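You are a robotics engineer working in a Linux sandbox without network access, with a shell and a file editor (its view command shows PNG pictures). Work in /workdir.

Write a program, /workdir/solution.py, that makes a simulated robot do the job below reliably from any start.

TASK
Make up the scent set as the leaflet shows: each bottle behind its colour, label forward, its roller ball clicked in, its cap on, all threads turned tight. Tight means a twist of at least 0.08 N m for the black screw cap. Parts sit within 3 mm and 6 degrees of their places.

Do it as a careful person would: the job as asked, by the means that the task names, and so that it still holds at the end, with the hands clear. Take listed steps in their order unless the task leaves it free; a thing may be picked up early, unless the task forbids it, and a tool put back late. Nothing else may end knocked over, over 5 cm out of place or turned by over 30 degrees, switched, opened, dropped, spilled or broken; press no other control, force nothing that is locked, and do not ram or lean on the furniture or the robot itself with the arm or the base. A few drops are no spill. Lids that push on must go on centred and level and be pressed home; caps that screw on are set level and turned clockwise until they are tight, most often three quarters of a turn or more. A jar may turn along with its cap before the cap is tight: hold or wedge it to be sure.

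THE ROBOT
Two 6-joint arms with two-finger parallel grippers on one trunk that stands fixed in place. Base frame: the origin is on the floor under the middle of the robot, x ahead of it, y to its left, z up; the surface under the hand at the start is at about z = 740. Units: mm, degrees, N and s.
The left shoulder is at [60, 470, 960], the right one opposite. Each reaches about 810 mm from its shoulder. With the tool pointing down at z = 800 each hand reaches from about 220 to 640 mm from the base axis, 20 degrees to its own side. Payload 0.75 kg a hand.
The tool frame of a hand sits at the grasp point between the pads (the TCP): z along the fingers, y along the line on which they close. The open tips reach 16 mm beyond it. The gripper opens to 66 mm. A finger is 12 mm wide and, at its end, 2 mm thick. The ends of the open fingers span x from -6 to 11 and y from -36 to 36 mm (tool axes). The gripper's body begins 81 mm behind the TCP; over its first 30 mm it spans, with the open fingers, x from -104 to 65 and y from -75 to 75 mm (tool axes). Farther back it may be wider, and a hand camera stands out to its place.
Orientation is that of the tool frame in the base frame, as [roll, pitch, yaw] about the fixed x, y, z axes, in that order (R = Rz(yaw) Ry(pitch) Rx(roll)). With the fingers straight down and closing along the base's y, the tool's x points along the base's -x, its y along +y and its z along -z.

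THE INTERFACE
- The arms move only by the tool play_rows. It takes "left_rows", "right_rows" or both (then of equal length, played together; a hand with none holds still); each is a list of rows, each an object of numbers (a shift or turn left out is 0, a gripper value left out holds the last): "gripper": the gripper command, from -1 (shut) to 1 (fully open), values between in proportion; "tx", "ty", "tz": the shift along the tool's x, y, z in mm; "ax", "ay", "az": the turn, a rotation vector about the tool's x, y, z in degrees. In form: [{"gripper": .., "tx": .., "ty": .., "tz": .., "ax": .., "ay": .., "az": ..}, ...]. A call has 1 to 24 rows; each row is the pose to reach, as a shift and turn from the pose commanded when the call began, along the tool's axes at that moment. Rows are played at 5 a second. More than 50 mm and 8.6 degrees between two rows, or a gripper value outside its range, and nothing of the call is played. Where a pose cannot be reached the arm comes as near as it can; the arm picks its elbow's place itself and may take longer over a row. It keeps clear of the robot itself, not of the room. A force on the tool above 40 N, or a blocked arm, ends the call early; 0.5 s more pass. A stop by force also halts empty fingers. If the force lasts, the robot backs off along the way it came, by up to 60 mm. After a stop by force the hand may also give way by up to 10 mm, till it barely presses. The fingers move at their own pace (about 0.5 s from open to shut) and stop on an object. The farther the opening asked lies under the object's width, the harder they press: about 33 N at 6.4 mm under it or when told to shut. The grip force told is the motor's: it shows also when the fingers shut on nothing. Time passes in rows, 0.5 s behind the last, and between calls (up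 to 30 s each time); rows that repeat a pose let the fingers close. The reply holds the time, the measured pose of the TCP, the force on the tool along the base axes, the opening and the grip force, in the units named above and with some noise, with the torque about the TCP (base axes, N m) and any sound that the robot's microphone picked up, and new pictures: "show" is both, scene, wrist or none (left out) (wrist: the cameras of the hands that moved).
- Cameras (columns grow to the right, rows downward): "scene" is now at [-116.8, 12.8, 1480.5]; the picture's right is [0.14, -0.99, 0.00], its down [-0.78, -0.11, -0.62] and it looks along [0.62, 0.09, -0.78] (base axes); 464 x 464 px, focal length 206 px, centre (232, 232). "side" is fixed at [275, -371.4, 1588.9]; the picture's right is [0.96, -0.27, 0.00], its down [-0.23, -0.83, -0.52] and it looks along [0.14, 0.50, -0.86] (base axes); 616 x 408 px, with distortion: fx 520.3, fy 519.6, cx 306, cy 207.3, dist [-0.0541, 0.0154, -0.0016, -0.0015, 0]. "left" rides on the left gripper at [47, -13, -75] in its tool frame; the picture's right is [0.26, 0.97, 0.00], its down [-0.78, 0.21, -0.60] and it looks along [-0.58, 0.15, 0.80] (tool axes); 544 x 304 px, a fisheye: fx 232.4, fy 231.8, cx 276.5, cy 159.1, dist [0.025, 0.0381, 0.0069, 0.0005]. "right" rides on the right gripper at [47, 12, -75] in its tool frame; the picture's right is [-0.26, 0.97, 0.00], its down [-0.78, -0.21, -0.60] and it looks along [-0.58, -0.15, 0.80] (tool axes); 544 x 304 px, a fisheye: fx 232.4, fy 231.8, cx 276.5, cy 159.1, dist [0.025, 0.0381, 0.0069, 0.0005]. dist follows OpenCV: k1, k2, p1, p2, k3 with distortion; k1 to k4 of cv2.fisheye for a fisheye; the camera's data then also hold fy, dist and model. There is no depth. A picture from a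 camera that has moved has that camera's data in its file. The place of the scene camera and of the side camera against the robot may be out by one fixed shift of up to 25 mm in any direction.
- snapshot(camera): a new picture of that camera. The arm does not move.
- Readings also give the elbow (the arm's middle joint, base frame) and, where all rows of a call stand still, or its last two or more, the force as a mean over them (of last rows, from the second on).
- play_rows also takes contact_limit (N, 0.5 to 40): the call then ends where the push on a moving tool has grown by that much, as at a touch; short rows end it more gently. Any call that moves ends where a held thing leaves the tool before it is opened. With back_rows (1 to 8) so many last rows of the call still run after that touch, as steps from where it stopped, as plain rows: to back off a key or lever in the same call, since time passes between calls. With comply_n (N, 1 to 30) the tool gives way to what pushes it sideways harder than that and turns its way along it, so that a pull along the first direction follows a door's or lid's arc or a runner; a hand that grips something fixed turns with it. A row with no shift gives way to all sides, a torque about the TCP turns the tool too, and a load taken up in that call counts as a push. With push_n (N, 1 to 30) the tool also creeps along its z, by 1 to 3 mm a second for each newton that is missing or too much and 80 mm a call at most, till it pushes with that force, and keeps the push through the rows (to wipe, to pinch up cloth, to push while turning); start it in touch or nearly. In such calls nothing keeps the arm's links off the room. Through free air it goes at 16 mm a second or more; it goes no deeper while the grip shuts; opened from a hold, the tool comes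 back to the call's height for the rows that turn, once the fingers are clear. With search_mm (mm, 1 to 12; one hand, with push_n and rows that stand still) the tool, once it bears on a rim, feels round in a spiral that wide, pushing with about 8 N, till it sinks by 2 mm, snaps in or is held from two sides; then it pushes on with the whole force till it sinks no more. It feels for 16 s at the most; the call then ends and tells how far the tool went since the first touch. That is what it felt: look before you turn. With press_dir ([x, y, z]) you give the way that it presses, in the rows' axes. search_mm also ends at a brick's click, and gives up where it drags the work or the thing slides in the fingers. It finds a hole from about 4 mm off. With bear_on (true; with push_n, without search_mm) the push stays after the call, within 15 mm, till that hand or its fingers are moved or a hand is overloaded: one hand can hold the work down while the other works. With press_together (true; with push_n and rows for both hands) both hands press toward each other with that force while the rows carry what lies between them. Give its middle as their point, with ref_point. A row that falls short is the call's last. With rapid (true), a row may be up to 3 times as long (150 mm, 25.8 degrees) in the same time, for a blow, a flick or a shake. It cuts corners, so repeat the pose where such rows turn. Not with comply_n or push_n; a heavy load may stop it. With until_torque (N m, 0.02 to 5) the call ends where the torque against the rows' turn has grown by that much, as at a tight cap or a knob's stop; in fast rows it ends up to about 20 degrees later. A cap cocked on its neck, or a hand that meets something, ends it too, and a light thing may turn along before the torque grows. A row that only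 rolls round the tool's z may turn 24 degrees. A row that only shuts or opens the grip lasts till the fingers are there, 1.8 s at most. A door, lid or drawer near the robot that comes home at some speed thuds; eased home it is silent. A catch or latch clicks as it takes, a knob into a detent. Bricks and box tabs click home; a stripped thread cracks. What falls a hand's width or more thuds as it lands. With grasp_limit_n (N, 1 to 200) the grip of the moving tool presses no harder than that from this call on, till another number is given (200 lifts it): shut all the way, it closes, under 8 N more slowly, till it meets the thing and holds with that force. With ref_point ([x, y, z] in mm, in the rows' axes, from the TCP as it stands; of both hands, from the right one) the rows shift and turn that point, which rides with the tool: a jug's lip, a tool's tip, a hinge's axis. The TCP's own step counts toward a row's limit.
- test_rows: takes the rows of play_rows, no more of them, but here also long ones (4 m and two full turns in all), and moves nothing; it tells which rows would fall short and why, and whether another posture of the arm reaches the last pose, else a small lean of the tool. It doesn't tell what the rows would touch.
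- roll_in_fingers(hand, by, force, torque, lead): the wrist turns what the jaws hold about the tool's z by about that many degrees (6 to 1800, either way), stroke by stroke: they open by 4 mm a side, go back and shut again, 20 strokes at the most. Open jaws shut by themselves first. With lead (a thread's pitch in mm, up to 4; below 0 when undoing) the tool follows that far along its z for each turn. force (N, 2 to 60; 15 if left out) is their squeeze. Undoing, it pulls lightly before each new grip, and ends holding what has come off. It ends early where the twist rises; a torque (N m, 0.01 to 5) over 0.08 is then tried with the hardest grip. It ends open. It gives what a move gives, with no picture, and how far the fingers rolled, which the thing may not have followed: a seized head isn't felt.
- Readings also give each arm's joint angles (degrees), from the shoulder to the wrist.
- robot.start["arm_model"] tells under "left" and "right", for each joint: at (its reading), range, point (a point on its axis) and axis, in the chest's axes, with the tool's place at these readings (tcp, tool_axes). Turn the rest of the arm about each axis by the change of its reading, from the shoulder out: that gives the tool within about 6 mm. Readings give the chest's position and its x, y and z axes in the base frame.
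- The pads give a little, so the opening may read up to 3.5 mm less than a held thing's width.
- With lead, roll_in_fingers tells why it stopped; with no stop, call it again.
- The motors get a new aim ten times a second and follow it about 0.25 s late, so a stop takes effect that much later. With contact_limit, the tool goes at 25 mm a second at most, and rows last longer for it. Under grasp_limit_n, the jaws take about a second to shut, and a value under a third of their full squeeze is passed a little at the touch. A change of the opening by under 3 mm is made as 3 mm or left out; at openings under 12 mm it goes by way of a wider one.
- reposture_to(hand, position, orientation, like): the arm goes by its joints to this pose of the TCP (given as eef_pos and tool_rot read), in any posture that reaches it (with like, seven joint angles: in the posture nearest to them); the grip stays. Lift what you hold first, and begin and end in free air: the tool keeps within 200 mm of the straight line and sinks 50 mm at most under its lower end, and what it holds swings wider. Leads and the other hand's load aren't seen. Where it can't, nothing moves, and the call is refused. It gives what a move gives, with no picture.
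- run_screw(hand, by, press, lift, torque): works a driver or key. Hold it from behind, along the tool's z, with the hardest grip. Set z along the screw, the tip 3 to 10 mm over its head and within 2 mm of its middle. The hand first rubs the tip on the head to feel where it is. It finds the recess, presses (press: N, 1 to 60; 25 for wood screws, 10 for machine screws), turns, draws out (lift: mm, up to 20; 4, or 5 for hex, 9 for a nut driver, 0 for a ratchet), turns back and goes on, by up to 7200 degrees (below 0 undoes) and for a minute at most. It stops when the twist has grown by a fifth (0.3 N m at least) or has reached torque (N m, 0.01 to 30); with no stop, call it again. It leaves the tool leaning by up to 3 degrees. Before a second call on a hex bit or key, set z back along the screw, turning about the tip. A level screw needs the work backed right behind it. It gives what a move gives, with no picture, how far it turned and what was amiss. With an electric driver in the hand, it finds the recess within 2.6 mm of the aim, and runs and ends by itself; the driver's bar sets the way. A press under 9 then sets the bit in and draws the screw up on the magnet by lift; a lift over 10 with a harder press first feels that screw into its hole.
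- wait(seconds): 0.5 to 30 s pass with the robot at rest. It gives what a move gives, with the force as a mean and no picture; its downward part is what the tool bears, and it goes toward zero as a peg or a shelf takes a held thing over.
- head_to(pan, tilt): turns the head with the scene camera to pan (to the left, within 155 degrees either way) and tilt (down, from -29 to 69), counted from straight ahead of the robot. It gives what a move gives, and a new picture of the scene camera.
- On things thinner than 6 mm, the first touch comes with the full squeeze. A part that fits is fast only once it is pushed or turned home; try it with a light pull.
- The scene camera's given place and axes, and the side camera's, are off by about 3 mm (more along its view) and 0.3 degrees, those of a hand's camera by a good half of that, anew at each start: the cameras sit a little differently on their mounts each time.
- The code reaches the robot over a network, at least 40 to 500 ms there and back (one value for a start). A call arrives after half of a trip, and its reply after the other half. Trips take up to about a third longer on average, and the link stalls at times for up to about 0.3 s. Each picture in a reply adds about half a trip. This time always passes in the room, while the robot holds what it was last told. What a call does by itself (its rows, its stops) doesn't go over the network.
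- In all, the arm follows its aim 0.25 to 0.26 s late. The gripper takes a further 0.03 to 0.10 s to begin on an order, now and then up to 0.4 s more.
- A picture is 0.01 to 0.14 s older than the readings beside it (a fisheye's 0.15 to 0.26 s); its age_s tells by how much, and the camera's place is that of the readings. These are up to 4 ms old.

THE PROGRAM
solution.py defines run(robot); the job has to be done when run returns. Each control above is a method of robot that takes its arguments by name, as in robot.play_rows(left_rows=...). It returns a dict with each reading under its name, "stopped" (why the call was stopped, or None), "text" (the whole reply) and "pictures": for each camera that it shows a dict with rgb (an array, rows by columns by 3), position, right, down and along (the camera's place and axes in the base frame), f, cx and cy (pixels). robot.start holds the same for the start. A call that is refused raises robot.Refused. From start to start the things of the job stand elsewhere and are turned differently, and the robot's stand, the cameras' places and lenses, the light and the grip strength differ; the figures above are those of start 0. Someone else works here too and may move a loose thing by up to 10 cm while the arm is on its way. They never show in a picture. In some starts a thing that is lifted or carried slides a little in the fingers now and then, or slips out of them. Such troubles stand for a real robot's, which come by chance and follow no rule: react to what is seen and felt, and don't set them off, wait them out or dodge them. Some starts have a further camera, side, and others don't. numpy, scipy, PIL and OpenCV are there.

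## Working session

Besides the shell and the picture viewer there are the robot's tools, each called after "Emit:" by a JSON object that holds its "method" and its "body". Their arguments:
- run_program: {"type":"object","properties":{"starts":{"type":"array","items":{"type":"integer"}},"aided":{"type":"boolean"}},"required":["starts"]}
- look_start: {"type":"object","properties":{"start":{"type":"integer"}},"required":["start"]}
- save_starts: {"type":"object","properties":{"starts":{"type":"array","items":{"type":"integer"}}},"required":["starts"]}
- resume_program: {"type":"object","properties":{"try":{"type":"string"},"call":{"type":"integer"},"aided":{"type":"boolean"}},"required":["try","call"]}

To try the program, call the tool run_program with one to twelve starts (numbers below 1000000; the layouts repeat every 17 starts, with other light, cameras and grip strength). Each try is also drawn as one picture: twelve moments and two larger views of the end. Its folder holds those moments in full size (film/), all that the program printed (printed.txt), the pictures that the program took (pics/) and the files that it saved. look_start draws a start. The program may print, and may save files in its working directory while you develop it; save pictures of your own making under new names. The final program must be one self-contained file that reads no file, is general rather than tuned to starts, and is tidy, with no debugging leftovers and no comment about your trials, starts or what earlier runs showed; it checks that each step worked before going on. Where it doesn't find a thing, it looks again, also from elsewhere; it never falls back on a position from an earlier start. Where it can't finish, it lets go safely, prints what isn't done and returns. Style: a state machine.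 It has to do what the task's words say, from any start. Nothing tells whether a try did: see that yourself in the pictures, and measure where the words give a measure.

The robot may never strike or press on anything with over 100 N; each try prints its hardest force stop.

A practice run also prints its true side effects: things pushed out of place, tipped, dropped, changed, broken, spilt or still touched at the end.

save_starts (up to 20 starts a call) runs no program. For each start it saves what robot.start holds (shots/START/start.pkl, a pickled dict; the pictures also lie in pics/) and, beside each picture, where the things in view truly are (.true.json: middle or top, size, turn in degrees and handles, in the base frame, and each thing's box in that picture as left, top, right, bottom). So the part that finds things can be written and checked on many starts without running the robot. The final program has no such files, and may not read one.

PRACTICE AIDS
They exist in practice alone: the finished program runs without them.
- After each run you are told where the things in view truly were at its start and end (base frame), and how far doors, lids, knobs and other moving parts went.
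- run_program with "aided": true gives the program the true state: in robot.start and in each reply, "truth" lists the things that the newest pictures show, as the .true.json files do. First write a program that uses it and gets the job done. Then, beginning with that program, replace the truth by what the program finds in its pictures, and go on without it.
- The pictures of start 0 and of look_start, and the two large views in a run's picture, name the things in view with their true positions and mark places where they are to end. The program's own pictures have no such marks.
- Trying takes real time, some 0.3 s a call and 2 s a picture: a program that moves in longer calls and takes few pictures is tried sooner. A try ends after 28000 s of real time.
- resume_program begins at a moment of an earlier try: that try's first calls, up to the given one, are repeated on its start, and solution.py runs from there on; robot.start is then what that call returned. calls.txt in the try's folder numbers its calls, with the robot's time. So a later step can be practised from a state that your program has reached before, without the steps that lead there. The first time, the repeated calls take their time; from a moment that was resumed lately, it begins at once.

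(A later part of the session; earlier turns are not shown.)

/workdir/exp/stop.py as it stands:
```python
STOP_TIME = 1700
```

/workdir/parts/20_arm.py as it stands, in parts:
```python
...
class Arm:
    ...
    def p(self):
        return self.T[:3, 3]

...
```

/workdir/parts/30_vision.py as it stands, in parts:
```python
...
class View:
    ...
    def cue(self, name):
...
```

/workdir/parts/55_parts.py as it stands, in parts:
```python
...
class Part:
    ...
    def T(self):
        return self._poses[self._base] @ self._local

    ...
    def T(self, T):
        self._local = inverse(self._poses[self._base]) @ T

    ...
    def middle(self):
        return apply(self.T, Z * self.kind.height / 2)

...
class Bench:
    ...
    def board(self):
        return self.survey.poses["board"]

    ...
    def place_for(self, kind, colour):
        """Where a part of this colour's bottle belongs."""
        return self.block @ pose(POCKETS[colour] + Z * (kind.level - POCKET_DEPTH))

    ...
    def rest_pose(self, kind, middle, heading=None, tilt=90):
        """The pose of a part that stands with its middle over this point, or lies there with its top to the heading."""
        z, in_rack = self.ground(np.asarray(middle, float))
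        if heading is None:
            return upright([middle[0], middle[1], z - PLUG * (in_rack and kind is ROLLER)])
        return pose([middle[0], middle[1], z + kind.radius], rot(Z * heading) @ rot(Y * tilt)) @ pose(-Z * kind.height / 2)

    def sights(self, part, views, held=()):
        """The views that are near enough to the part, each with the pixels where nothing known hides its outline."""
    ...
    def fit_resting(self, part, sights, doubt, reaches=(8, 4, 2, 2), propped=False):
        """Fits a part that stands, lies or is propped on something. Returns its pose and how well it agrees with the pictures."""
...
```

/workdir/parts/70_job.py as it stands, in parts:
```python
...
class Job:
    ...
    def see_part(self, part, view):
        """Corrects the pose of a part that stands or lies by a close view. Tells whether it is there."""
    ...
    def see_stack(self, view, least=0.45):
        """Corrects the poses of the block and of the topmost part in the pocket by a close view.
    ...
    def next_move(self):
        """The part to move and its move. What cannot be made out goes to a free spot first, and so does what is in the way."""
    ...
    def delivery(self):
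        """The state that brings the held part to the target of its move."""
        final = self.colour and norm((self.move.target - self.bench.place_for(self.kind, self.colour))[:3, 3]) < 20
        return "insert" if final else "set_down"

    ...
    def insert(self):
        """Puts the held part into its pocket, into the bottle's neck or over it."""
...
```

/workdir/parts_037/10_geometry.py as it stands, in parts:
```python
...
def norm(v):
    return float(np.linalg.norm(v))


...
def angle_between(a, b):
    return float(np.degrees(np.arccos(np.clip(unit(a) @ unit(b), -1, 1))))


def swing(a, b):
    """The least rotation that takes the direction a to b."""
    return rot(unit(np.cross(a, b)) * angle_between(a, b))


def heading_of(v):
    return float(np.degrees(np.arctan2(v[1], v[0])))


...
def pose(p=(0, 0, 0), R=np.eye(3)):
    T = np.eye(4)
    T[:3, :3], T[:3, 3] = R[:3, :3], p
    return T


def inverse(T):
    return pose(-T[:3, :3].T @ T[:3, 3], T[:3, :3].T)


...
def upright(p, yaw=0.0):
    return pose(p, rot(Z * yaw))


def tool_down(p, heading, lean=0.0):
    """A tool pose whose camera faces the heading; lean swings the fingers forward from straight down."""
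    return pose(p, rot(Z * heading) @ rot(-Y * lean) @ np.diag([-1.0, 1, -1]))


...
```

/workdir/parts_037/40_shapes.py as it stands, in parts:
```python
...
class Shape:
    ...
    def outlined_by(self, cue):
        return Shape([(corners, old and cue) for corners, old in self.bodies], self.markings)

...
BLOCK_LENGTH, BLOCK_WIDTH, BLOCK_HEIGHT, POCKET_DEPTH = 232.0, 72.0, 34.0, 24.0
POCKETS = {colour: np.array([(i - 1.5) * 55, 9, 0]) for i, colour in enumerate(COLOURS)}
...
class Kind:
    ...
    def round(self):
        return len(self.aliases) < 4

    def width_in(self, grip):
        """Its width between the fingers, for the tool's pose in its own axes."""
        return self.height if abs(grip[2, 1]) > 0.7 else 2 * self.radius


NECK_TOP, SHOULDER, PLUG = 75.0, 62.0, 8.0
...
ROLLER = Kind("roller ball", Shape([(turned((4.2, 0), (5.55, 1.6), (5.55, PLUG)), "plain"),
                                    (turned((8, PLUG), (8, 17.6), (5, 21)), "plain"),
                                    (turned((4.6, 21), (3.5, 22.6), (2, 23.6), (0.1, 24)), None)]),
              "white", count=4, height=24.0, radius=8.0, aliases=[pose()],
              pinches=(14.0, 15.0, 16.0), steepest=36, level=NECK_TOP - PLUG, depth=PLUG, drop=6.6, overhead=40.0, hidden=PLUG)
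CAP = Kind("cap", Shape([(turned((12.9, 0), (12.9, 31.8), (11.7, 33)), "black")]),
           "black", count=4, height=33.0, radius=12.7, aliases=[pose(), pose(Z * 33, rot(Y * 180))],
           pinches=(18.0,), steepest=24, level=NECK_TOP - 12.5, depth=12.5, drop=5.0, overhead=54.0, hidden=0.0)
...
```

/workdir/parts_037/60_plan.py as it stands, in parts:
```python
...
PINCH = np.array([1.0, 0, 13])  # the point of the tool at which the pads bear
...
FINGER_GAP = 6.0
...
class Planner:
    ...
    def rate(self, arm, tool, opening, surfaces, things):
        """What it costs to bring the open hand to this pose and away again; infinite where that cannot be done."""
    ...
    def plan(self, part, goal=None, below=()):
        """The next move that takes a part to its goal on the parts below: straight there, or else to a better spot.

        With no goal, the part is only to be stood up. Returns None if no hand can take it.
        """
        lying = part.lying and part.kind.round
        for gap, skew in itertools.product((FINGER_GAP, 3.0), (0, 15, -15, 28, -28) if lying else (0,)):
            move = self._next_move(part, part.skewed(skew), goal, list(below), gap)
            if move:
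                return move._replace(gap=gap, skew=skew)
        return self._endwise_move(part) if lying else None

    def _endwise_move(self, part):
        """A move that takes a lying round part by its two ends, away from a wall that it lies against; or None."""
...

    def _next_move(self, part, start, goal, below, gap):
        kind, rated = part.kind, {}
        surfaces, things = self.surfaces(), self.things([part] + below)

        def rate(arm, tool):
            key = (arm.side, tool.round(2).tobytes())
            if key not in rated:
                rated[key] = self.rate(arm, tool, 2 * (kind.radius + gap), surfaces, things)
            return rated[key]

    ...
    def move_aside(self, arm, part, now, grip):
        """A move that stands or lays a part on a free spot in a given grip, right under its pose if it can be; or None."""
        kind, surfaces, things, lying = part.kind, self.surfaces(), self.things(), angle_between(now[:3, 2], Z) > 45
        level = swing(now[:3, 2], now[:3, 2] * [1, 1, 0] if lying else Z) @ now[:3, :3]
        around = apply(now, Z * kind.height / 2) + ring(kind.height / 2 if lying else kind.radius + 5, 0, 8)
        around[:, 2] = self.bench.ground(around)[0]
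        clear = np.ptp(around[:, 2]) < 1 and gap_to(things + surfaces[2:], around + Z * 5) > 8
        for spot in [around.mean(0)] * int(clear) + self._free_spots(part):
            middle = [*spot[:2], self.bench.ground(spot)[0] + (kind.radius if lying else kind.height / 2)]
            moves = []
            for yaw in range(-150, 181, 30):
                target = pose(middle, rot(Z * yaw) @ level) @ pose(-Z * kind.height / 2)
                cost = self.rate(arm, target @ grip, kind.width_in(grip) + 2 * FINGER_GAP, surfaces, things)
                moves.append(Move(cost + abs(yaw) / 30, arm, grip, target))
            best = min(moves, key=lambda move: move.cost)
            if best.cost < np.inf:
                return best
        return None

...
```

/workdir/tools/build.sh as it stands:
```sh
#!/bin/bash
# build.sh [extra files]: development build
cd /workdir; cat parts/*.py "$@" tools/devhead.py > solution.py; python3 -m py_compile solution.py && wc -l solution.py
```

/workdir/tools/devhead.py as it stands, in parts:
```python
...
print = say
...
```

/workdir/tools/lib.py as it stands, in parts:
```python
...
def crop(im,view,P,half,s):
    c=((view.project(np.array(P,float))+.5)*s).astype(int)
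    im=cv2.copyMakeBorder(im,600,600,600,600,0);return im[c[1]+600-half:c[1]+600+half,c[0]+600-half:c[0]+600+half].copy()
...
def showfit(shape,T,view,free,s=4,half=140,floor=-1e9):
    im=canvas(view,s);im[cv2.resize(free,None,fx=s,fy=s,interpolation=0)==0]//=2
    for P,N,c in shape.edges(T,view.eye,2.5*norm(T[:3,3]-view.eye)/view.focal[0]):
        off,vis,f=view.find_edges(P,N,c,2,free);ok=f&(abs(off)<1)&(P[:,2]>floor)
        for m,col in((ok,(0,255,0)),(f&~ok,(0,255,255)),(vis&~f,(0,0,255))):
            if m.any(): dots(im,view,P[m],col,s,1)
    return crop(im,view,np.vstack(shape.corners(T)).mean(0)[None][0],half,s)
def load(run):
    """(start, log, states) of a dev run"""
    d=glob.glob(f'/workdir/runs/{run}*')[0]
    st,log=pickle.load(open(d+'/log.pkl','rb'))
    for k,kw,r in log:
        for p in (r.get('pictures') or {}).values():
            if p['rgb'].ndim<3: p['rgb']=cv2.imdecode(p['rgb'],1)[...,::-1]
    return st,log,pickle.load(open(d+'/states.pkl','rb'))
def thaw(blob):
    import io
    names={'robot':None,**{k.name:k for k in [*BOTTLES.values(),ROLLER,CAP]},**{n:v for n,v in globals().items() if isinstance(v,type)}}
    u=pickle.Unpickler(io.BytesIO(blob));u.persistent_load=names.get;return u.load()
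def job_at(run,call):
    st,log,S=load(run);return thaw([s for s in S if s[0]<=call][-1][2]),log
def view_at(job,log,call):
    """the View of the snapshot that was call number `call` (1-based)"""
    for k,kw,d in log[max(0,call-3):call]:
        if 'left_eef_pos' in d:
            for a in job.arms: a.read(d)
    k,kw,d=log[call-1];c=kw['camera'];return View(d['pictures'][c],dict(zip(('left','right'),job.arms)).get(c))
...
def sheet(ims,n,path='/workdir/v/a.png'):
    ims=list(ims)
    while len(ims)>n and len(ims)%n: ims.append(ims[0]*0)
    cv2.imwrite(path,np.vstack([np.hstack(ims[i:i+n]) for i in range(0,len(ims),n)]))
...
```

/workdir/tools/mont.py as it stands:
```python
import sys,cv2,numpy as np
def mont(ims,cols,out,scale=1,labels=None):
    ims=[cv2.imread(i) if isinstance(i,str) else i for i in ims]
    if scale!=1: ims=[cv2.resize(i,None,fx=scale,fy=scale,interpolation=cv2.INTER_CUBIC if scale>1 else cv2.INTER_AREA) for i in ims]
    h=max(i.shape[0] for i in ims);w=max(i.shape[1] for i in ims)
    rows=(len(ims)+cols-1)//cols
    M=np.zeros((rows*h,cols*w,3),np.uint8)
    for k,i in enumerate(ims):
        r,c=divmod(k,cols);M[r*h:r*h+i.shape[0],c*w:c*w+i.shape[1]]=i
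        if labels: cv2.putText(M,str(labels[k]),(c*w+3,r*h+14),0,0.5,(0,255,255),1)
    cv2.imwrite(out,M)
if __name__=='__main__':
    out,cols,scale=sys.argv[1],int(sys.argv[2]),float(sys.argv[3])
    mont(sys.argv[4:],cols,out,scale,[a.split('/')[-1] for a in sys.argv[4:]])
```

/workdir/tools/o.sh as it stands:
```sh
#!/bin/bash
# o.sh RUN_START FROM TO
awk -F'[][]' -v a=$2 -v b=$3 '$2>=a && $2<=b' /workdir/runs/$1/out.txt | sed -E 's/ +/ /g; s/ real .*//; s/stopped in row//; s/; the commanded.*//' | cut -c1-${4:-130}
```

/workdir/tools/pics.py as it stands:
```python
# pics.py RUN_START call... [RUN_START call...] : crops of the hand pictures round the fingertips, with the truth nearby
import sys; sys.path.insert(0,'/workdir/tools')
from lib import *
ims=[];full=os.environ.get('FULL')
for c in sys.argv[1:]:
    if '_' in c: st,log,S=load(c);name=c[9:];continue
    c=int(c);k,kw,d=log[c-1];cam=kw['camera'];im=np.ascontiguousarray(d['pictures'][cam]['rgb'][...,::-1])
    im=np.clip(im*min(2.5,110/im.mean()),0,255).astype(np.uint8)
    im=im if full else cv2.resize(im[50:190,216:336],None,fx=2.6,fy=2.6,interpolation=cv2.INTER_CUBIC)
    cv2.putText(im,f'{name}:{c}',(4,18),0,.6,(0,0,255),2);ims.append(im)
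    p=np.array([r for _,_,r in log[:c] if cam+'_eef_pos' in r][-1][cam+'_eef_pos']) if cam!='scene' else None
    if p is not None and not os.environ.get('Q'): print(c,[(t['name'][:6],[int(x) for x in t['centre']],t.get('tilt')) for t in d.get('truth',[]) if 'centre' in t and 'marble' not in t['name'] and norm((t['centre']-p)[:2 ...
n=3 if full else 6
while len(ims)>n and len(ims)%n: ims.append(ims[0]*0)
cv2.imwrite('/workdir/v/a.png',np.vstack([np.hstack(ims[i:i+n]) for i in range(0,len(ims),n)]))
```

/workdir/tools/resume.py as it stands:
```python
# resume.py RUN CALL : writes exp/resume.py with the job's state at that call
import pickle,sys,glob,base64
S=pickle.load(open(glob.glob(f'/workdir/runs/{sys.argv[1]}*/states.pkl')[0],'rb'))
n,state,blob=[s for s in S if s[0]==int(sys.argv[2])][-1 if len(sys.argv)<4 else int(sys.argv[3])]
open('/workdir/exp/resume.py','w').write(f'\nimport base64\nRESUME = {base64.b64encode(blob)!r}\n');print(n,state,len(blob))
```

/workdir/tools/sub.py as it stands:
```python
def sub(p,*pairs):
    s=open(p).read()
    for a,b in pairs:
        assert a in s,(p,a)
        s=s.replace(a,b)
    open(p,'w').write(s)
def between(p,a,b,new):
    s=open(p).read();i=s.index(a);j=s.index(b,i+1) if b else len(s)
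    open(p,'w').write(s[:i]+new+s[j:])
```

```bash
cd /workdir && cat parts/10_geometry.py && python3 - <<'E'
import sys; sys.path.insert(0,'tools')
from sub import *
sub('parts/55_parts.py',
('''        """Where a part of this colour's bottle belongs."""
        return self.block @ pose(POCKETS[colour] + Z * (kind.level - POCKET_DEPTH))''',
'''        """Where a part of this colour's bottle belongs. A cap goes on slightly turned, so that its ribs miss those of the neck."""
        return self.block @ upright(POCKETS[colour] + Z * (kind.level - POCKET_DEPTH), 4 * (kind is CAP))'''),
('''            return upright([middle[0], middle[1], z - PLUG * (in_rack and kind is ROLLER)])''',
'''            return upright([middle[0], middle[1], z - PLUG * (in_rack and kind is ROLLER)], heading_of(self.board[:3, 0]))'''))
between('parts/60_plan.py','        return self._endwise_move(part) if lying else None','    def _next_move(','''        return self._freeing_move(part) if part.tilt > 45 else None

    def _freeing_move(self, part):
        """A move that takes a fallen part as it is out of a tight corner, a lying one by its two ends; or None."""
        surfaces, things = self.surfaces(), self.things([part])
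        headings = heading_of(part.T[:3, 2]) + np.arange(90, 450, 180 if part.lying else 15)
        for lean, arm, heading in itertools.product((0, 15, -15, 30, -30), self.arms, headings if part.kind.round else ()):
            grip = inverse(part.T) @ tool_down(part.middle, heading, lean) @ pose(-PINCH)
            if self.rate(arm, part.T @ grip, part.kind.width_in(grip) + 2 * FINGER_GAP, surfaces, things) < np.inf:
                move = self.move_aside(arm, part, part.T, grip)
                if move:
                    return move
        return None

''')
sub('parts/60_plan.py',
('''        kind, surfaces, things, lying = part.kind, self.surfaces(), self.things(), angle_between(now[:3, 2], Z) > 45
        level = swing(now[:3, 2], now[:3, 2] * [1, 1, 0] if lying else Z) @ now[:3, :3]''',
'''        kind, surfaces, things, lying = part.kind, self.surfaces(), self.things(), abs(now[2, 2]) < 0.7
        level = swing(now[:3, 2], now[:3, 2] * (X + Y if lying else Z)) @ now[:3, :3]'''))
E
cat > /tmp/p.py <<'E'
import sys; sys.path.insert(0,'/workdir/tools')
from lib import *
st,log,S=load('046_start261')
job=thaw([s for s in S if s[0]==567 and s[1]=='fetch'][0][2])
for i in range(5):
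    t=time.time();part,m=job.next_move()
    print(m.arm.side,round(m.cost,1),'tilt',round(part.tilt),'tool lean',round(angle_between((part.T@m.grip)[:3,2],-Z)),round(angle_between((m.target@m.grip)[:3,2],-Z)),'->',m.target[:3,3],round(angle_between(m.target[:3,2],Z)),'%.1fs'%(time.time()-t))
    job.move=m
    if job.delivery()=='insert': break
    part.T=m.target
E
python3 /tmp/p.py
```

```text
import copy
import itertools
import re
from collections import Counter, namedtuple
from dataclasses import dataclass

import cv2
import numpy as np
from scipy.linalg import block_diag
from scipy.spatial.transform import Rotation

# ---------------------------------------------------------------- geometry (mm and degrees)

X, Y, Z = np.eye(3)
RAD = np.pi / 180


def unit(v):
    v = np.asarray(v, float)
    return v / np.maximum(np.linalg.norm(v, axis=-1, keepdims=True), 1e-9)


def norm(v):
    return float(np.linalg.norm(v))


def wrap(angle):
    return (angle + 180) % 360 - 180


def rot(vector):
    """The rotation matrix of a rotation vector."""
    return cv2.Rodrigues(np.asarray(vector, float) * RAD)[0]


def turn_of(R):
    """The rotation vector of a rotation matrix."""
    return Rotation.from_matrix(R[:3, :3]).as_rotvec(degrees=True)


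def angle_between(a, b):
    return float(np.degrees(np.arccos(np.clip(unit(a) @ unit(b), -1, 1))))


def swing(a, b):
    """The least rotation that takes the direction a to b."""
    return rot(unit(np.cross(a, b)) * angle_between(a, b))


def heading_of(v):
    return float(np.degrees(np.arctan2(v[1], v[0])))


def direction(heading):
    return np.array([np.cos(heading * RAD), np.sin(heading * RAD), 0])


def pose(p=(0, 0, 0), R=np.eye(3)):
    T = np.eye(4)
    T[:3, :3], T[:3, 3] = R[:3, :3], p
    return T


def inverse(T):
    return pose(-T[:3, :3].T @ T[:3, 3], T[:3, :3].T)


def apply(T, points):
    return np.asarray(points, float) @ T[:3, :3].T + T[:3, 3]


def shifted(T, shift):
    return pose(T[:3, 3] + shift, T)


def spun(T, angle):
    """T turned about its own z."""
    return T @ pose(R=rot(Z * angle))


def backed(T, distance):
    """T drawn back along its own z."""
    return T @ pose(-Z * distance)


def nudged(T, twist):
    """T shifted by twist[:3] and turned about its own origin by twist[3:], along the outer axes."""
    return pose(T[:3, 3] + twist[:3], rot(twist[3:]) @ T[:3, :3])


def twist_between(A, B):
    """The twist that nudges A into B."""
    return np.r_[B[:3, 3] - A[:3, 3], turn_of(B[:3, :3] @ A[:3, :3].T)]


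def upright(p, yaw=0.0):
    return pose(p, rot(Z * yaw))


def tool_down(p, heading, lean=0.0):
    """A tool pose whose camera faces the heading; lean swings the fingers forward from straight down."""
    return pose(p, rot(Z * heading) @ rot(-Y * lean) @ np.diag([-1.0, 1, -1]))


def ramp(value, low, high):
    """0 at low, 1 at high, in proportion between them."""
    return np.clip((value - low) / (high - low), 0, 1)


class Trouble(Exception):
    """A step did not work out."""


left 1.0 tilt 180 tool lean 30 30 -> [290. 170. 773.] 180 10.0s
left 3.4 tilt 180 tool lean 48 42 -> [290.  223.5 752.7] 90 2.4s
left 4.4 tilt 90 tool lean 48 42 -> [395.56 233.62 751.83] 0 1.0s
left 0.3 tilt 0 tool lean 0 0 -> [260.62  60.51 812.34] 0 0.1s
```

```bash
cd /workdir && python3 - <<'E'
import pickle
S=pickle.load(open('runs/046_start261/states.pkl','rb'));print([(s[0],s[1]) for s in S if s[0]==567])
E
python3 tools/resume.py 046_start261 567 0; tools/build.sh exp/resume.py exp/stop.py
```

```text
[(567, 'choose'), (567, 'examine'), (567, 'fetch'), (567, 'recover')]
567 choose 21880
2375 solution.py
```

Emit:
{"method": "resume_program", "body": {"try": "046_start261", "call": 567, "aided": true}}

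```text
start 261: the program ran to its end; ended at 1464 s after 168 calls; force stops 0; side effects: none; picture: runs/048_start261/film.png
truly, at the start (base frame, mm): marble tester block middle [462.0, 129.0, 770.0], turned 72.0 degrees; pink scent bottle middle [407.0, 361.0, 790.0], turned -91.0 degrees; green scent bottle middle [504.0, 297.0, 790.0], turned -79.0 degrees; purple scent bottle middle [415.0, 287.0, 790.0], turned -75.0 degrees; orange scent bottle middle [496.0, 371.0, 790.0], turned -88.0 degrees; roller ball middle [432.0, -68.0, 768.0], turned -84.0 degrees; black screw cap middle [431.0, -153.0, 765.0], turned -122.0 degrees; roller ball middle [476.0, -64.0, 768.0], turned -84.0 degrees; black screw cap middle [484.0, -159.0, 765.0], turned 80.0 degrees; roller ball middle [520.0, -59.0, 768.0], turned -84.0 degrees; black screw cap middle [530.0, -123.0, 769.0], turned -84.0 degrees; roller ball middle [564.0, -54.0, 768.0], turned -84.0 degrees; black screw cap middle [581.0, -130.0, 769.0], turned -84.0 degrees; blue work board middle [479.0, 118.0, 752.0], turned -84.0 degrees
truly, at the end (base frame, mm): marble tester block middle [278.0, -24.0, 757.0], turned 91.0 degrees; pink scent bottle middle [269.0, -107.0, 787.0], turned 88.0 degrees; green scent bottle middle [269.0, -52.0, 787.0], turned 88.0 degrees; purple scent bottle middle [268.0, 3.0, 787.0], turned 88.0 degrees; orange scent bottle middle [268.0, 58.0, 787.0], turned 91.0 degrees; roller ball middle [269.0, -107.0, 829.0], turned 157.0 degrees; black screw cap middle [269.0, -107.0, 829.0], turned -153.0 degrees; roller ball middle [269.0, -52.0, 829.0], turned 133.0 degrees; black screw cap middle [293.0, -27.0, 790.0], turned 156.0 degrees; roller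 ball middle [268.0, 3.0, 829.0], turned -127.0 degrees; black screw cap middle [269.0, -52.0, 829.0], turned 139.0 degrees; roller ball middle [268.0, 58.0, 829.0], turned -4.0 degrees; black screw cap middle [268.0, 3.0, 829.0], turned 153.0 degrees; towel middle [610.0, 571.0, 766.0], its own corners [[626.0, 479.0, 743.0], [672.0, 572.0, 743.0], [650.0, 688.0, 743.0], [566.0, 488.0, 773.0]], 20% lying open; blue work board middle [478.0, 117.0, 752.0], turned -84.0 degrees
```

```bash
cd /workdir && tools/o.sh 048_start261 0 40 120 | head -32; tools/o.sh 046_start261 556 559; FULL=1 python3 tools/pics.py 046_start261 559; cat parts/30_vision.py | sed -n 60,224p
```

```text
[0] resumed in choose 965.3
[0] == choose orange t=965
[0] == examine orange t=965
[0] == fetch orange t=965
[4] see cap 0.28 [-0.5 -1.17 -0.93 0. 0. -0. ]
[4] The cap is not where it was.
[4] == find orange t=988
[14] found cap [286.87 -24.04 790.61] 180 [3. 0.]
[14] == choose orange t=1009
[14] == examine orange t=1009
[14] == fetch orange t=1009
[16] see cap 0.33 [ 1.22 -0.98 -0.66 -0. 0. 0. ]
[16] The cap is not where it was.
[16] == find orange t=1018
[26] found cap [287.62 -22.62 789.22] 180 [1. 0.]
[26] == choose orange t=1037
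[26] == examine orange t=1037
[26] == fetch orange t=1037
[28] see cap 0.3 [-0.42 -2.41 0.34 0. 0. 0. ]
[28] The cap is not where it was.
[28] == find orange t=1047
[36] found cap [286.89 -23.85 790. ] 180 [2. 0.]
[36] == choose orange t=1066
[36] == examine orange t=1066
[36] == fetch orange t=1066
[38] see cap 0.33 [ 0.9 -1.24 -0.73 -0. -0. 0. ]
[38] The cap is not where it was.
[38] == find orange t=1075
[556] block 0.93 [-0.3 -0.46 0.31 -0. -0. -0.03]
[556] stack cap 0.89 [-0.31 -0.17 -1.13]
[556] == choose purple t=934
[556] == examine orange t=934
[556] == fetch orange t=934
[559] see cap 0.4 [ 0.4 -1.9 -0.37 -0. 0. 0. ]
[559] The cap is not where it was.
[559] == find orange t=947
559 []
        levels = np.r_[self.value[table], 1.2 * self.value[board]]
        self.exposure = float(np.median(levels)) if len(levels) > 200 else 0.5

    def refresh(self):
        """Places a hand's camera by the newest calibration."""
        self.T = self.arm.forward(self.reading + self.arm.offsets) @ self.arm.eye

    def in_hand(self):
        """The same view in the tool's axes."""
        view = copy.copy(self)
        view.T = self.arm.eye
        return view

    @property
    def eye(self):
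        return self.T[:3, 3]

    @property
    def tool(self):
        return self.T @ inverse(self.arm.eye)

    def _mask_hand(self):
        rim = np.zeros_like(self.free)
        cv2.circle(rim, tuple(int(c) for c in self.centre), int(1.16 * self.focal[0]), 1, -1)
        fingers = np.zeros_like(self.free)
        for side, piece in itertools.product((-1, 1), FINGER):
            self.paint(fingers, apply(self.tool, (piece + Y * self.width / 2) * [1, side, 1]))
        self.free &= rim & ~cv2.dilate(fingers, np.ones((7, 7), np.uint8))

    def project(self, points):
        P = (points - self.eye) @ self.T[:3, :3]
        if self.fisheye is None:
            return P[..., :2] / np.maximum(P[..., 2:], 1) * self.focal + self.centre
        off_axis = np.hypot(P[..., 0], P[..., 1]) + 1e-9
        angle = np.minimum(np.arctan2(off_axis, P[..., 2]), 1.7)
        return P[..., :2] * (self._bent(angle) / off_axis)[..., None] * self.focal + self.centre

    def _bent(self, angle):
        k, square = self.fisheye, angle * angle
        return angle * (1 + square * (k[0] + square * (k[1] + square * (k[2] + square * k[3]))))

    def on_level(self, pixels, z):
        """Where the rays through these pixels meet the height z."""
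        m = (np.asarray(pixels, float) - self.centre) / self.focal
        if self.fisheye is not None:
            radius = np.linalg.norm(m, axis=-1, keepdims=True) + 1e-9
            angles = np.linspace(0, 1.5, 300)
            m = m * np.tan(np.interp(radius, self._bent(angles), angles)) / radius
        rays = np.concatenate([m, np.ones_like(m[..., :1])], -1) @ self.T[:3, :3].T
        return self.eye + rays * (z - self.eye[2]) / np.minimum(rays[..., 2:], -1e-3)

    def cue(self, name):
        if name not in self._cues:
            if name in HUES:
                middle, spread, least = HUES[name]
                cue = ramp(np.abs(wrap(self.hue - middle)), spread + 5, spread - 5)
                cue = cue * ramp(self.saturation, least - 0.06, least + 0.06) * ramp(self.value, 0.05, 0.1)
            elif name in TINTS:
                cue = -3 * np.linalg.norm(chroma_of(self.tones - tones_of(TINTS[name])), axis=-1)
            elif name == "white":
                cue = ramp(self.saturation, 0.27, 0.15) * ramp(self.value / self.exposure, 0.45, 0.75)
            elif name == "plain":
                cue = -4 * self.saturation
            elif name == "black":
                chroma = self.saturation * self.value / self.exposure
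                cue = ramp(self.value / self.exposure, 0.8, 0.6) * ramp(chroma, 0.17, 0.09)
            else:
                cue = -np.log(self.value + 0.03) * 1.5
            self._cues[name] = cue.astype(np.float32)
        return self._cues[name]

    def sample(self, image, points):
        """The image's values at these points in the room; 0 outside the picture."""
        pixels = self.project(points).astype(np.float32)
        blend = cv2.INTER_LINEAR if image.dtype.kind == "f" else cv2.INTER_NEAREST
        values = cv2.remap(image, pixels.reshape(-1, pixels.shape[-2], 2), None, blend)
        return values.reshape(pixels.shape[:-1] + image.shape[2:])

    def paint(self, mask, corners):
        """Marks the pixels that a convex body covers."""
        points, _ = silhouette(corners, self.eye, 6.0)
        cv2.fillPoly(mask, [np.clip(self.project(points), -2000, 2000).round().astype(np.int32)], 1)

    def free_of(self, bodies):
        """The free pixels that none of these convex bodies covers."""
        covered = np.zeros_like(self.free)
        for corners in bodies:
            self.paint(covered, corners)
        return self.free & ~cv2.dilate(covered, np.ones((5, 5), np.uint8))

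    def find_edges(self, points, normals, cue, reach, free):
        """Looks along each normal for the place where a cue ends.

        Returns how far off it lies in pixels, whether it could be seen, and whether it was found.
        """
        pixel = normals * np.linalg.norm(points - self.eye, axis=1, keepdims=True) / self.focal[0]
        steps = np.arange(-reach - 2, reach + 2.01, 0.5)
        line = points[:, None] + pixel[:, None] * steps[:, None]
        visible = self.sample(free, line) > 0
        profile = self.sample(self.tones if cue == "any" else self.cue(cue), line)
        fall = (profile[:, :-8] + profile[:, 2:-6] - profile[:, 6:-2] - profile[:, 8:]) / 2
        fall = (np.linalg.norm(2 * fall - fall.mean(-1, keepdims=True), axis=-1) if cue == "any" else fall) * (visible[:, :-8] & visible[:, 8:])
        best = np.argmax(fall * np.exp(-0.3 * (steps[4:-4] / reach) ** 2), axis=1)
        rows = np.arange(len(points))
        offset, found = steps[4:-4][best], fall[rows, best] > 0.3
        if reach <= 3:
            offset = offset + self._sharpest(points + pixel * offset[:, None], pixel)
        return offset, visible[:, len(steps) // 2], found

    def _sharpest(self, points, pixel):
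        """How far from each point, to a fraction of a pixel, the colour changes fastest."""
        steps = np.arange(-2.5, 2.51, 0.5)
        line = points[:, None] + pixel[:, None] * steps[:, None]
        colours = self.sample(self.linear, line)
        slope = np.einsum("nsc,nc->ns", colours[:, 2:] - colours[:, :-2], colours[:, -2] - colours[:, 1])
        peak, rows = np.argmax(slope[:, 1:-1], axis=1) + 1, np.arange(len(points))
        a, b, c = slope[rows, peak - 1], slope[rows, peak], slope[rows, peak + 1]
        return steps[1:-1][peak] + 0.5 * np.clip(0.5 * (a - c) / np.minimum(a - 2 * b + c, -1e-12), -1, 1)


def hull_edges(corners, eye):
    """The edges that outline a convex body as seen from the eye, with the outward normals of their sight planes."""
    rays = unit(corners - eye)
    axis = max((-Z, unit(rays.mean(0))), key=lambda a: (rays @ a).min())
    side = unit(np.cross(axis, X if abs(axis[0]) < 0.9 else Y))
    flat = np.c_[rays @ side, rays @ np.cross(axis, side)] / np.maximum(rays @ axis, 1e-3)[:, None]
    order = cv2.convexHull((flat * 1000).astype(np.float32), returnPoints=False).ravel()
    a, b = corners[order], corners[np.roll(order, -1)]
    normals = unit(np.cross(a - eye, b - eye))
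    return a, b, -normals * np.sign(normals @ (corners.mean(0) - eye))[:, None]


def silhouette(corners, eye, spacing):
    """Evenly spaced points on a convex body's outline, with their outward normals."""
    a, b, normals = hull_edges(corners, eye)
    lengths = np.linalg.norm(np.cross(b - a, unit((a + b) / 2 - eye)), axis=1) + 1e-9
    ends = np.cumsum(lengths)
    count = max(12, int(ends[-1] / spacing))
    along = (np.arange(count) + 0.5) * ends[-1] / count
    i = np.searchsorted(ends, along)
    return b[i] + (a - b)[i] * ((ends[i] - along) / lengths[i])[:, None], normals[i]


def covered_by(corners, eye, points, margin):
    """Which points lie, as seen from the eye, within a convex body's outline grown by the margin."""
    return ((points - eye) @ hull_edges(corners, eye)[2].T).max(axis=-1) < margin


def robust_step(rows, offsets, scale, covariance, moved):
    """One step of a fit with a Gaussian prior, from which the fit has moved already. Outliers are given no weight."""
    step = np.zeros(len(covariance))
    prior = np.linalg.inv(covariance)
    for width in (4, 2, 1, 1):
        weights = 1 / (1 + ((offsets - rows @ step) / (scale * width)) ** 2) ** 2 / max(scale, 0.8) ** 2
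        information = prior + rows.T @ (rows * weights[:, None])
        step = np.linalg.solve(information, rows.T @ (weights * offsets) - prior @ moved)
    return step, np.linalg.inv(information)


def twist_rows(view, points, normals, origin):
    """How many pixels each edge point moves along its normal for a twist about the origin."""
    pixels = view.focal[0] / np.linalg.norm(points - view.eye, axis=1, keepdims=True)
    return np.c_[normals, np.cross(points - origin, normals) * RAD] * pixels
```

View /workdir/v/a.png

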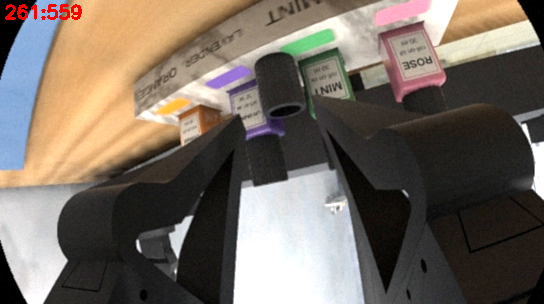

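```bash
cd /workdir && sed -n 1,125p parts/40_shapes.py
```

```text
# ---------------------------------------------------------------- the shapes of things

def box(length, width, bottom, top):
    return np.array([[x * length / 2, y * width / 2, z] for x in (-1, 1) for y in (-1, 1) for z in (bottom, top)])


def rounded_box(width, height, radius):
    ways = unit([way for way in itertools.product((0, 1, 2), repeat=3) if max(way) == 2])
    core = box(width - 2 * radius, width - 2 * radius, radius, height - radius)
    return np.vstack([corner + radius * ways * np.sign(corner - core.mean(0)) for corner in core])


def taper(*sections):
    return np.array([[x, y, z] for z, xs, ys in sections for x in xs for y in ys], float)


def ring(radius, z, count=24):
    angles = np.arange(count) * 2 * np.pi / count
    return np.c_[radius * np.cos(angles), radius * np.sin(angles), np.full(count, z)]


def turned(*profile):
    """The corners of a round body, from (radius, height) pairs."""
    return np.vstack([ring(radius, z) for radius, z in profile])


def rectangle(centre, a, b, spacing=3.0, corner=2.0):
    """Points along a rectangle with the half sides a and b, short of its corners, with tangents and outward ways."""
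    points, tangents, outward = [], [], []
    for along, across in ((a, b), (a, -b), (b, a), (b, -a)):
        half = norm(along) - corner
        for t in np.linspace(-half, half, max(2, round(2 * half / spacing) + 1)):
            points.append(centre + across + unit(along) * t)
            tangents.append(unit(along))
            outward.append(unit(across))
    return np.array(points), np.array(tangents), np.array(outward)


def circle(radius, z, count=24):
    outward = ring(1, 0, count)
    return ring(radius, z, count), np.cross(Z, outward), outward


class Shape:
    """Convex bodies and flat markings, each with the cue that ends at its outline."""

    def __init__(self, bodies, markings=()):
        self.bodies = bodies  # (corners, cue)
        self.markings = markings  # (points, tangents, outward ways, cue, the normal of their face)

    def corners(self, T):
        return [apply(T, corners) for corners, _ in self.bodies]

    def outlined_by(self, cue):
        return Shape([(corners, old and cue) for corners, old in self.bodies], self.markings)

    def edges(self, T, eye, spacing):
        """The visible edges as (points, normals, cue)."""
        bodies, edges = self.corners(T), []
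        for corners, (_, cue) in zip(bodies, self.bodies):
            if cue:
                points, normals = silhouette(corners, eye, spacing)
                keep = np.ones(len(points), bool)
                for other in bodies:
                    if other is not corners:
                        keep &= ~covered_by(other, eye, points, 0.3)
                edges.append((points[keep], normals[keep], cue))
        for points, tangents, outward, cue, face in self.markings:
            points = apply(T, points)
            keep = unit(eye - points) @ (T[:3, :3] @ face) > 0.25
            normals = unit(np.cross(points - eye, tangents @ T[:3, :3].T))
            normals *= np.sign(np.sum(normals * (outward @ T[:3, :3].T), axis=1, keepdims=True))
            edges.append((points[keep], normals[keep], cue))
        return [edge for edge in edges if len(edge[0])]

    def measure(self, view, T, reach, free, spacing=None, sunk=0.0):
        """The edge points that were found, their normals and offsets, and how many were in sight.

        sunk is how much of the shape's foot is hidden in a hole.
        """
        spacing = spacing or 2.5 * norm(T[:3, 3] - view.eye) / view.focal[0]
        points, normals, offsets, in_sight = [np.empty((0, 3))], [np.empty((0, 3))], [np.empty(0)], 0
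        for P, N, cue in self.edges(T, view.eye, spacing):
            offset, visible, found = view.find_edges(P, N, cue, reach, free)
            shown = (P - T[:3, 3]) @ T[:3, 2] > (sunk - 0.3 if sunk else -np.inf)
            found &= shown
            points.append(P[found])
            normals.append(N[found])
            offsets.append(offset[found])
            in_sight += int(np.sum(visible & shown | found))
        return np.vstack(points), np.vstack(normals), np.concatenate(offsets), in_sight

    def fit(self, T, sights, spread, reaches=(8, 4, 2, 2), about=None, sunk=0.0):
        """Fits the pose to the sights, each a view and its free pixels; spread is how far off T may be.

        Returns the pose and the share of the edges in sight that agree with it.
        """
        pivot = pose(T[:3, 3] if about is None else about)
        prior, change, now = np.diag(np.square(np.maximum(spread, 0.01))), np.zeros(6), T
        for reach in reaches:
            rows, offsets, in_sight = [], [], 0
            for view, free in sights:
                points, normals, offset, count = self.measure(view, now, reach, free, sunk=sunk)
                rows.append(twist_rows(view, points, normals, pivot[:3, 3] + change[:3]))
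                offsets.append(offset)
                in_sight += count
            rows, offsets = np.vstack(rows), np.concatenate(offsets)
            step, _ = robust_step(rows, offsets, reach / 4, prior, change)
            change += step
            now = nudged(pivot, change) @ inverse(pivot) @ T
        return now, np.sum(np.abs(offsets - rows @ step) < 1.2) / max(in_sight, 16)


class Solid:
    """A box with rounded upright edges, as a thing to keep clear of. Its origin lies on its z axis."""

    def __init__(self, T, length, width, bottom, top, corner=0.0):
        self.back, self.corner = inverse(T @ pose(Z * (bottom + top) / 2)), corner
        self.half = np.array([length / 2 - corner, width / 2 - corner, (top - bottom) / 2])
        self.centre, self.radius = inverse(self.back)[:3, 3], norm([length, width, top - bottom]) / 2

    def distance(self, points):
        d = np.abs(apply(self.back, points)) - self.half
        side = np.linalg.norm(np.maximum(d[..., :2], 0), axis=-1) + np.minimum(d[..., :2].max(-1), 0) - self.corner
        return np.hypot(np.maximum(side, 0), np.maximum(d[..., 2], 0)) + np.minimum(np.maximum(side, d[..., 2]), 0)
```

```bash
cd /workdir && sed -n 1,60p parts/30_vision.py; cat > /tmp/p.py <<'E'
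import sys; sys.path.insert(0,'/workdir/tools')
from lib import *
ims=[]
for run,c in (('046_start261',559),('048_start261',4)):
    job,log=job_at(run,c-1);v=view_at(job,log,c);part=[p for p in job.bench.loose if p.kind is CAP][0]
    S=job.bench.sights(part,[v]);T,s=job.bench.fit_resting(part,S,5,(12,6,3,2));print(s,v.exposure)
    ims+=[showfit(CAP.shape,T,*S[0],s=3),crop(cv2.resize((v.cue('black')*255).astype(np.uint8),None,fx=3,fy=3)[...,None].repeat(3,-1),v,part.middle,140,3)]
sheet(ims,4)
E
python3 /tmp/p.py
```

```text
# ---------------------------------------------------------------- pictures

HUES = {"blue": (216, 17, 0.2), "green": (145, 38, 0.2), "purple": (260, 26, 0.19),  # middle, spread, least saturation
        "pink": (336, 28, 0.15), "orange": (24, 16, 0.55), "wood": (33, 16, 0.22)}
TINTS = {"like pink": (0.52, 0.32, 0.39), "like green": (0.2, 0.42, 0.27), "like purple": (0.3, 0.23, 0.45),
         "like orange": (0.57, 0.33, 0.14)}


def tones_of(colour):
    return np.log(np.asarray(colour, np.float32) + 0.1) * 1.5


def chroma_of(tones):
    return tones - tones.mean(axis=-1, keepdims=True)


def camera_pose(picture):
    axes = np.array([picture["right"], picture["down"], picture["along"]]).T
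    return pose(picture["position"], Rotation.from_matrix(axes).as_matrix())


def white_balance(rgb):
    """The gains that make the colourless things in a picture grey. They lie midway between the blue board and the wood."""
    colour = cv2.GaussianBlur(rgb.astype(np.float32) / 255, (0, 0), 1.5).reshape(-1, 3)
    colour = colour[(colour.max(1) > 0.2) & (colour.max(1) < 0.97)]
    warmth, greenness = np.array([[1, 0, -1], [-0.5, 1, -0.5]]) @ np.log(colour + 0.01).T
    cast = max(np.arange(-0.4, 0.41, 0.02), key=lambda cast: sum(
        np.log(100 + np.sum(ramp(np.abs(warmth - cast - usual), 0.12, 0))) for usual in (-0.5, 0, 0.52)))
    pale = colour[(np.abs(warmth - cast) < 0.07) & (np.abs(greenness) < 0.15)]
    if len(pale) < 300:
        return np.exp(np.float32([-cast / 2, 0, cast / 2]))
    grey = np.median(pale[pale.max(1) >= np.percentile(pale.max(1), 85)], axis=0)
    return grey.mean() / grey


class View:
    """A picture with its camera. Cues are maps of how much each pixel looks like something."""

    def __init__(self, picture, arm=None):
        self.rgb, self.arm = picture["rgb"], arm
        self.focal = np.array([picture["f"], picture.get("fy", picture["f"])])
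        self.centre = np.array([picture["cx"], picture["cy"]]) - 0.5
        self.fisheye = picture["dist"] if picture.get("model") == "fisheye" else None
        self.T = camera_pose(picture)
        colour = self.rgb.astype(np.float32) / 255 * (arm.balance if arm else white_balance(self.rgb))
        self.linear = cv2.GaussianBlur(colour ** 2.2, (0, 0), 0.7)
        colour = cv2.GaussianBlur(colour, (0, 0), 0.9)
        self.hue, self.saturation, self.value = cv2.split(cv2.cvtColor(colour, cv2.COLOR_RGB2HSV))
        self.tones = tones_of(colour)
        self._cues = {}
        self.free = np.zeros(self.value.shape, np.uint8)
        self.free[3:-3, 3:-3] = 1
        if arm:
            self.reading = arm.joints_for(self.T @ inverse(arm.mount), arm.reading)
            self.width = arm.width
            self.refresh()
            self._mask_hand()
        table = (self.cue("wood") > 0.5) & (self.value > 0.15) & (self.free > 0)
        board = (self.cue("blue") > 0.5) & (self.value > 0.15) & (self.free > 0)
        levels = np.r_[self.value[table], 1.2 * self.value[board]]
0.38271604938271603 0.4559049606323242
0.2247191011235955 0.4567544460296631
```

View /workdir/v/a.png

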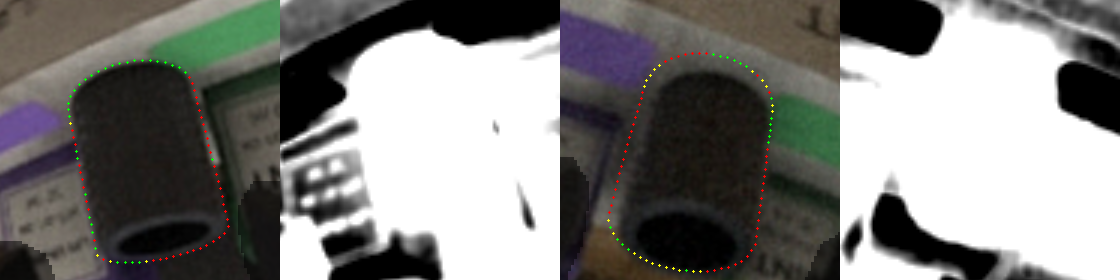

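```bash
cd /workdir && python3 - <<'E'
import sys; sys.path.insert(0,'tools')
from sub import *
sub('parts/30_vision.py',('''            else:
                cue = -np.log(self.value + 0.03) * 1.5''','''            elif name == "blacker":  # which still ends at a cap's outline where all around it lies in deep shadow
                cue = self.cue("black") * (1 + np.clip(np.log(0.6 * self.exposure / (self.value + 0.01)), 0, 1.2))
            else:
                cue = -np.log(self.value + 0.03) * 1.5'''))
E
cat > tools/t_cue.py <<'E'
# see_part / see_stack on recorded cap views with two outline cues, against the truth
import sys; sys.path.insert(0,'/workdir/tools')
import lib,re
from lib import *
out=[];lib.print=lambda *a:out.append(a)
R=[];base=CAP.shape
for d in sorted(sum([glob.glob(f'/workdir/runs/{r}*') for r in sys.argv[1:]],[])):
    run=os.path.basename(d);st,log,S=load(run)
    for l in open(d+'/out.txt'):
        m=re.match(r'\[(\d+)\]\s+(see|stack) cap',l)
        if not m: continue
        c=int(m[1]);blob=[s for s in S if s[0]<c][-1];res=[]
        if blob[1]=='find': continue
        for cue in('black','blacker'):
            CAP.shape=base.outlined_by(cue);job=thaw(blob[2]);job.hand.held=None;v=view_at(job,log,c);out.clear()
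            try:
                if m[2]=='see': job.see_part(job.part,v)
                else: job.see_stack(v)
            except Trouble: break
            p=job.part;T=log[c-1][2]['truth'];t=min((x for x in T if 'cap' in x['name']),key=lambda x:norm(p.middle-x['centre']),default=None)
            res+=[out[-1][2],*(p.middle-t['centre'] if t else [99]*3)]
        else: R.append((run,c,m[2],res))
pickle.dump(R,open('/workdir/v/cue.pkl','wb'))
for w in('see','stack'):
    A=np.array([r[3] for r in R if r[2]==w]);there=np.linalg.norm(A[:,1:4],axis=1)<14;B=A[there]
    print(w,len(B),'score pct',np.percentile(B[:,0],[0,2,10,50]).round(2),np.percentile(B[:,4],[0,2,10,50]).round(2),'z err',B[:,3].mean().round(2),B[:,3].std().round(2),B[:,7].mean().round(2),B[:,7].std().round(2),'xy diff',np.percentile(np.linalg.norm(B[:,1:3]-B[:,5:7],axis=1),[50,90,99,100]).round(2),'absent',A[~there][:,[0,4]].round(2).tolist())
for r in R:
    a=np.array(r[3])
    if norm(a[1:4]-a[5:8])>1.5 or a[4]<a[0]-0.1: print(r[:3],a.round(1))
E
timeout 570 python3 tools/t_cue.py 046 043_start3[0-3] 048 2>&1 | cut -c1-250 | head -50
```

```text
see 103 score pct [0.27 0.28 0.32 0.95] [0.52 0.57 0.69 0.97] z err -0.51 0.94 -0.69 1.02 xy diff [0.02 1.4  3.03 6.98] absent [[0.0, 0.0], [0.0, 0.0]]
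stack 271 score pct [0.54 0.7  0.79 0.91] [0.56 0.75 0.83 0.93] z err -0.34 1.45 -0.38 1.45 xy diff [0.05 0.27 0.6  0.66] absent [[0.0, 0.0]]
('046_start252', 436, 'stack') [ 0.9 -2.2  0.   0.   0.9 -1.6  0.4  1.4]
('046_start253', 377, 'stack') [ 1.  10.2  0.   0.4  1.   9.7 -0.2 -1.3]
('046_start257', 437, 'stack') [ 0.8 -0.1  3.9  1.5  0.9  0.   3.4  0. ]
('046_start259', 490, 'stack') [ 0.9 -0.  -2.6 -3.2  0.9  0.4 -2.2 -1.7]
('046_start261', 559, 'see') [ 0.4 -5.1  3.6  0.3  0.8 -7.2  2.7 -1.9]
('048_start261', 16, 'see') [ 0.3 -6.1  3.   0.6  0.6 -4.7  2.   0. ]
('048_start261', 28, 'see') [ 0.3 -5.4  4.4 -0.8  0.7 -7.9  2.7 -1.9]
('048_start261', 48, 'see') [ 0.3 -5.9  3.3  0.6  0.7 -8.   2.8 -1.8]
('048_start261', 58, 'see') [ 0.3 -5.4  3.8 -0.   0.7 -6.8  2.4 -1.4]
('048_start261', 75, 'see') [ 0.3 -5.5  3.3  0.   0.7 -6.5  2.5 -1. ]
('048_start261', 85, 'see') [ 0.3 -6.   3.2  0.4  0.7 -7.7  2.8 -1.6]
('048_start261', 95, 'see') [ 0.3 -5.7  3.3  0.2  0.7 -6.9  2.6 -1.2]
('048_start261', 115, 'see') [ 0.3 -6.   3.2  0.2  0.7 -7.4  2.9 -1.3]
('048_start261', 125, 'see') [ 0.3 -5.5  4.  -0.3  0.7 -7.   2.5 -1.9]
('048_start261', 135, 'see') [ 0.3 -6.1  3.6  0.4  0.7 -0.3 -0.3  3. ]
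('048_start261', 155, 'see') [ 0.4 -5.3  3.9 -0.2  0.6 -6.2  2.4 -1.2]
```

```bash
cd /workdir && python3 - <<'E'
import sys; sys.path.insert(0,'tools')
from sub import *
sub('parts/40_shapes.py',('(11.7, 33)), "black")]),','(11.7, 33)), "blacker")]),'))
E
(timeout 570 python3 tools/t_stock.py 046 > /tmp/s1.txt 2>&1 &) ; timeout 560 python3 tools/t_stock.py 043 2>&1 | cut -c1-200; sleep 10; cut -c1-200 /tmp/s1.txt; cat tools/t_search.py | head -30
```

```text
043_start243 12 12 cap4 rol4 pin1 gre1 pur1 ora1 23s
043_start246 12 12 cap4 rol4 pin1 gre1 pur1 ora1 28s
043_start308 12 12 cap4 rol4 pin1 gre1 pur1 ora1 23s
043_start316 12 12 cap4 rol4 pin1 gre1 pur1 ora1 29s
043_start328 12 12 cap4 rol4 pin1 gre1 pur1 ora1 27s
043_start332 12 12 cap4 rol4 pin1 gre1 pur1 ora1 31s
043_start339 12 12 cap4 rol4 pin2 NEW[642. 540. 754.]t90 gre1 pur1 ora1 21s
043_start346 12 12 cap4 rol4 pin1 gre1 pur1 ora1 32s
043_start357 12 12 cap4 rol4 pin1 gre1 pur1 ora1 22s
043_start360 12 12 cap4 rol4 pin1 gre1 pur1 ora1 25s
043_start367 12 12 cap4 rol4 pin1 gre1 pur1 ora1 26s
043_start372 11 11 cap4 rol4 NEW[430. -55. 767.]t0 pin1 gre2 NEW[533. 259. 769.]t126 pur1 ora1 26s
046_start251 12 12 pin1 gre1 pur1 ora1 cap4 rol4 22s
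046_start252 11 11 cap4 rol4 NEW[391. -83. 760.]t90 pin1 gre1 pur1 ora1 29s
046_start253 11 11 cap4 rol4 NEW[429. -54. 768.]t0 pin1 gre1 pur1 ora1 23s
046_start254 12 12 cap4 rol4 pin1 gre2 NEW[570. 283. 766.]t90 pur1 ora1 22s
046_start255 12 12 cap4 rol4 pin1 gre1 pur1 ora1 27s
046_start256 12 12 cap4 rol4 pin1 gre1 pur1 ora2 NEW[434. 112. 800.]t90 31s
046_start257 12 10 cap5 NEW[581.  92. 798.]t90 rol2 pin2 NEW[638. 446. 762.]t109 gre1 pur1 ora1 30s
046_start258 12 12 cap4 rol4 pin1 gre1 pur1 ora1 30s
046_start259 11 12 cap4 rol4 pin1 gre1 pur2 NEW[402. 246. 790.]t0 NEW[378. 207. 765.]t90 ora1 28s
046_start260 12 12 cap4 rol4 pin1 gre1 pur1 ora1 24s
046_start261 11 11 cap4 rol4 NEW[427. -65. 768.]t0 pin1 gre1 pur1 ora1 31s
046_start262 12 12 cap5 NEW[477.  75. 797.]t90 rol4 pin1 gre1 pur1 ora1 23s
# every triple of views of every find state: what search gives beside the truth
import sys; sys.path.insert(0,'/workdir/tools')
import lib
from lib import *
for d in sorted(sum([glob.glob(f'/workdir/runs/{r}*') for r in sys.argv[1:]],[])):
    run=os.path.basename(d);st,log,S=load(run);count=Counter()
    for (a,n,blob),(b,_,_) in zip(S,S[1:]):
        if n!='find': continue
        job=thaw(blob);count[job.kind.name]+=1
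        if count[job.kind.name]>int(os.environ.get('N',2)): continue
        calls=[c for c in range(a+1,b+1) if log[c-1][0]=='snapshot']
        calls=calls[len(calls)%3:]
        for i in range(0,min(len(calls),int(os.environ.get('M',6))),3):
            views=[view_at(job,log,c) for c in calls[i:i+3]];t=time.time()
            found=job.bench.search(job.kind,views)
            word=job.kind.name.split()[0]
            tr={tuple(t['centre']):t for c in calls[i:i+3] for t in log[c-1][2].get('truth',[]) if word in t['name'] and 'centre' in t and t['name'].split()[-1]!='rack'}
            tr=[t for t in tr.values() if not any(p.kind is job.kind and norm((p.middle-t['centre'])[:2])<12 for p in job.bench.parts)]
            sc=[round(job.bench.fit_resting(p,job.bench.sights(p,views),1,(2,))[1],2) for p in found]
            print(run[4:],calls[i],job.kind.name,'%.1fs'%(time.time()-t),'|',[(p.middle.round().tolist(),round(p.tilt),round(heading_of(p.T[:3,2])),float(s)) for p,s in zip(found,sc)],'| true',[(t['centre'],t.get('tilt')) for t in tr][:2])
```

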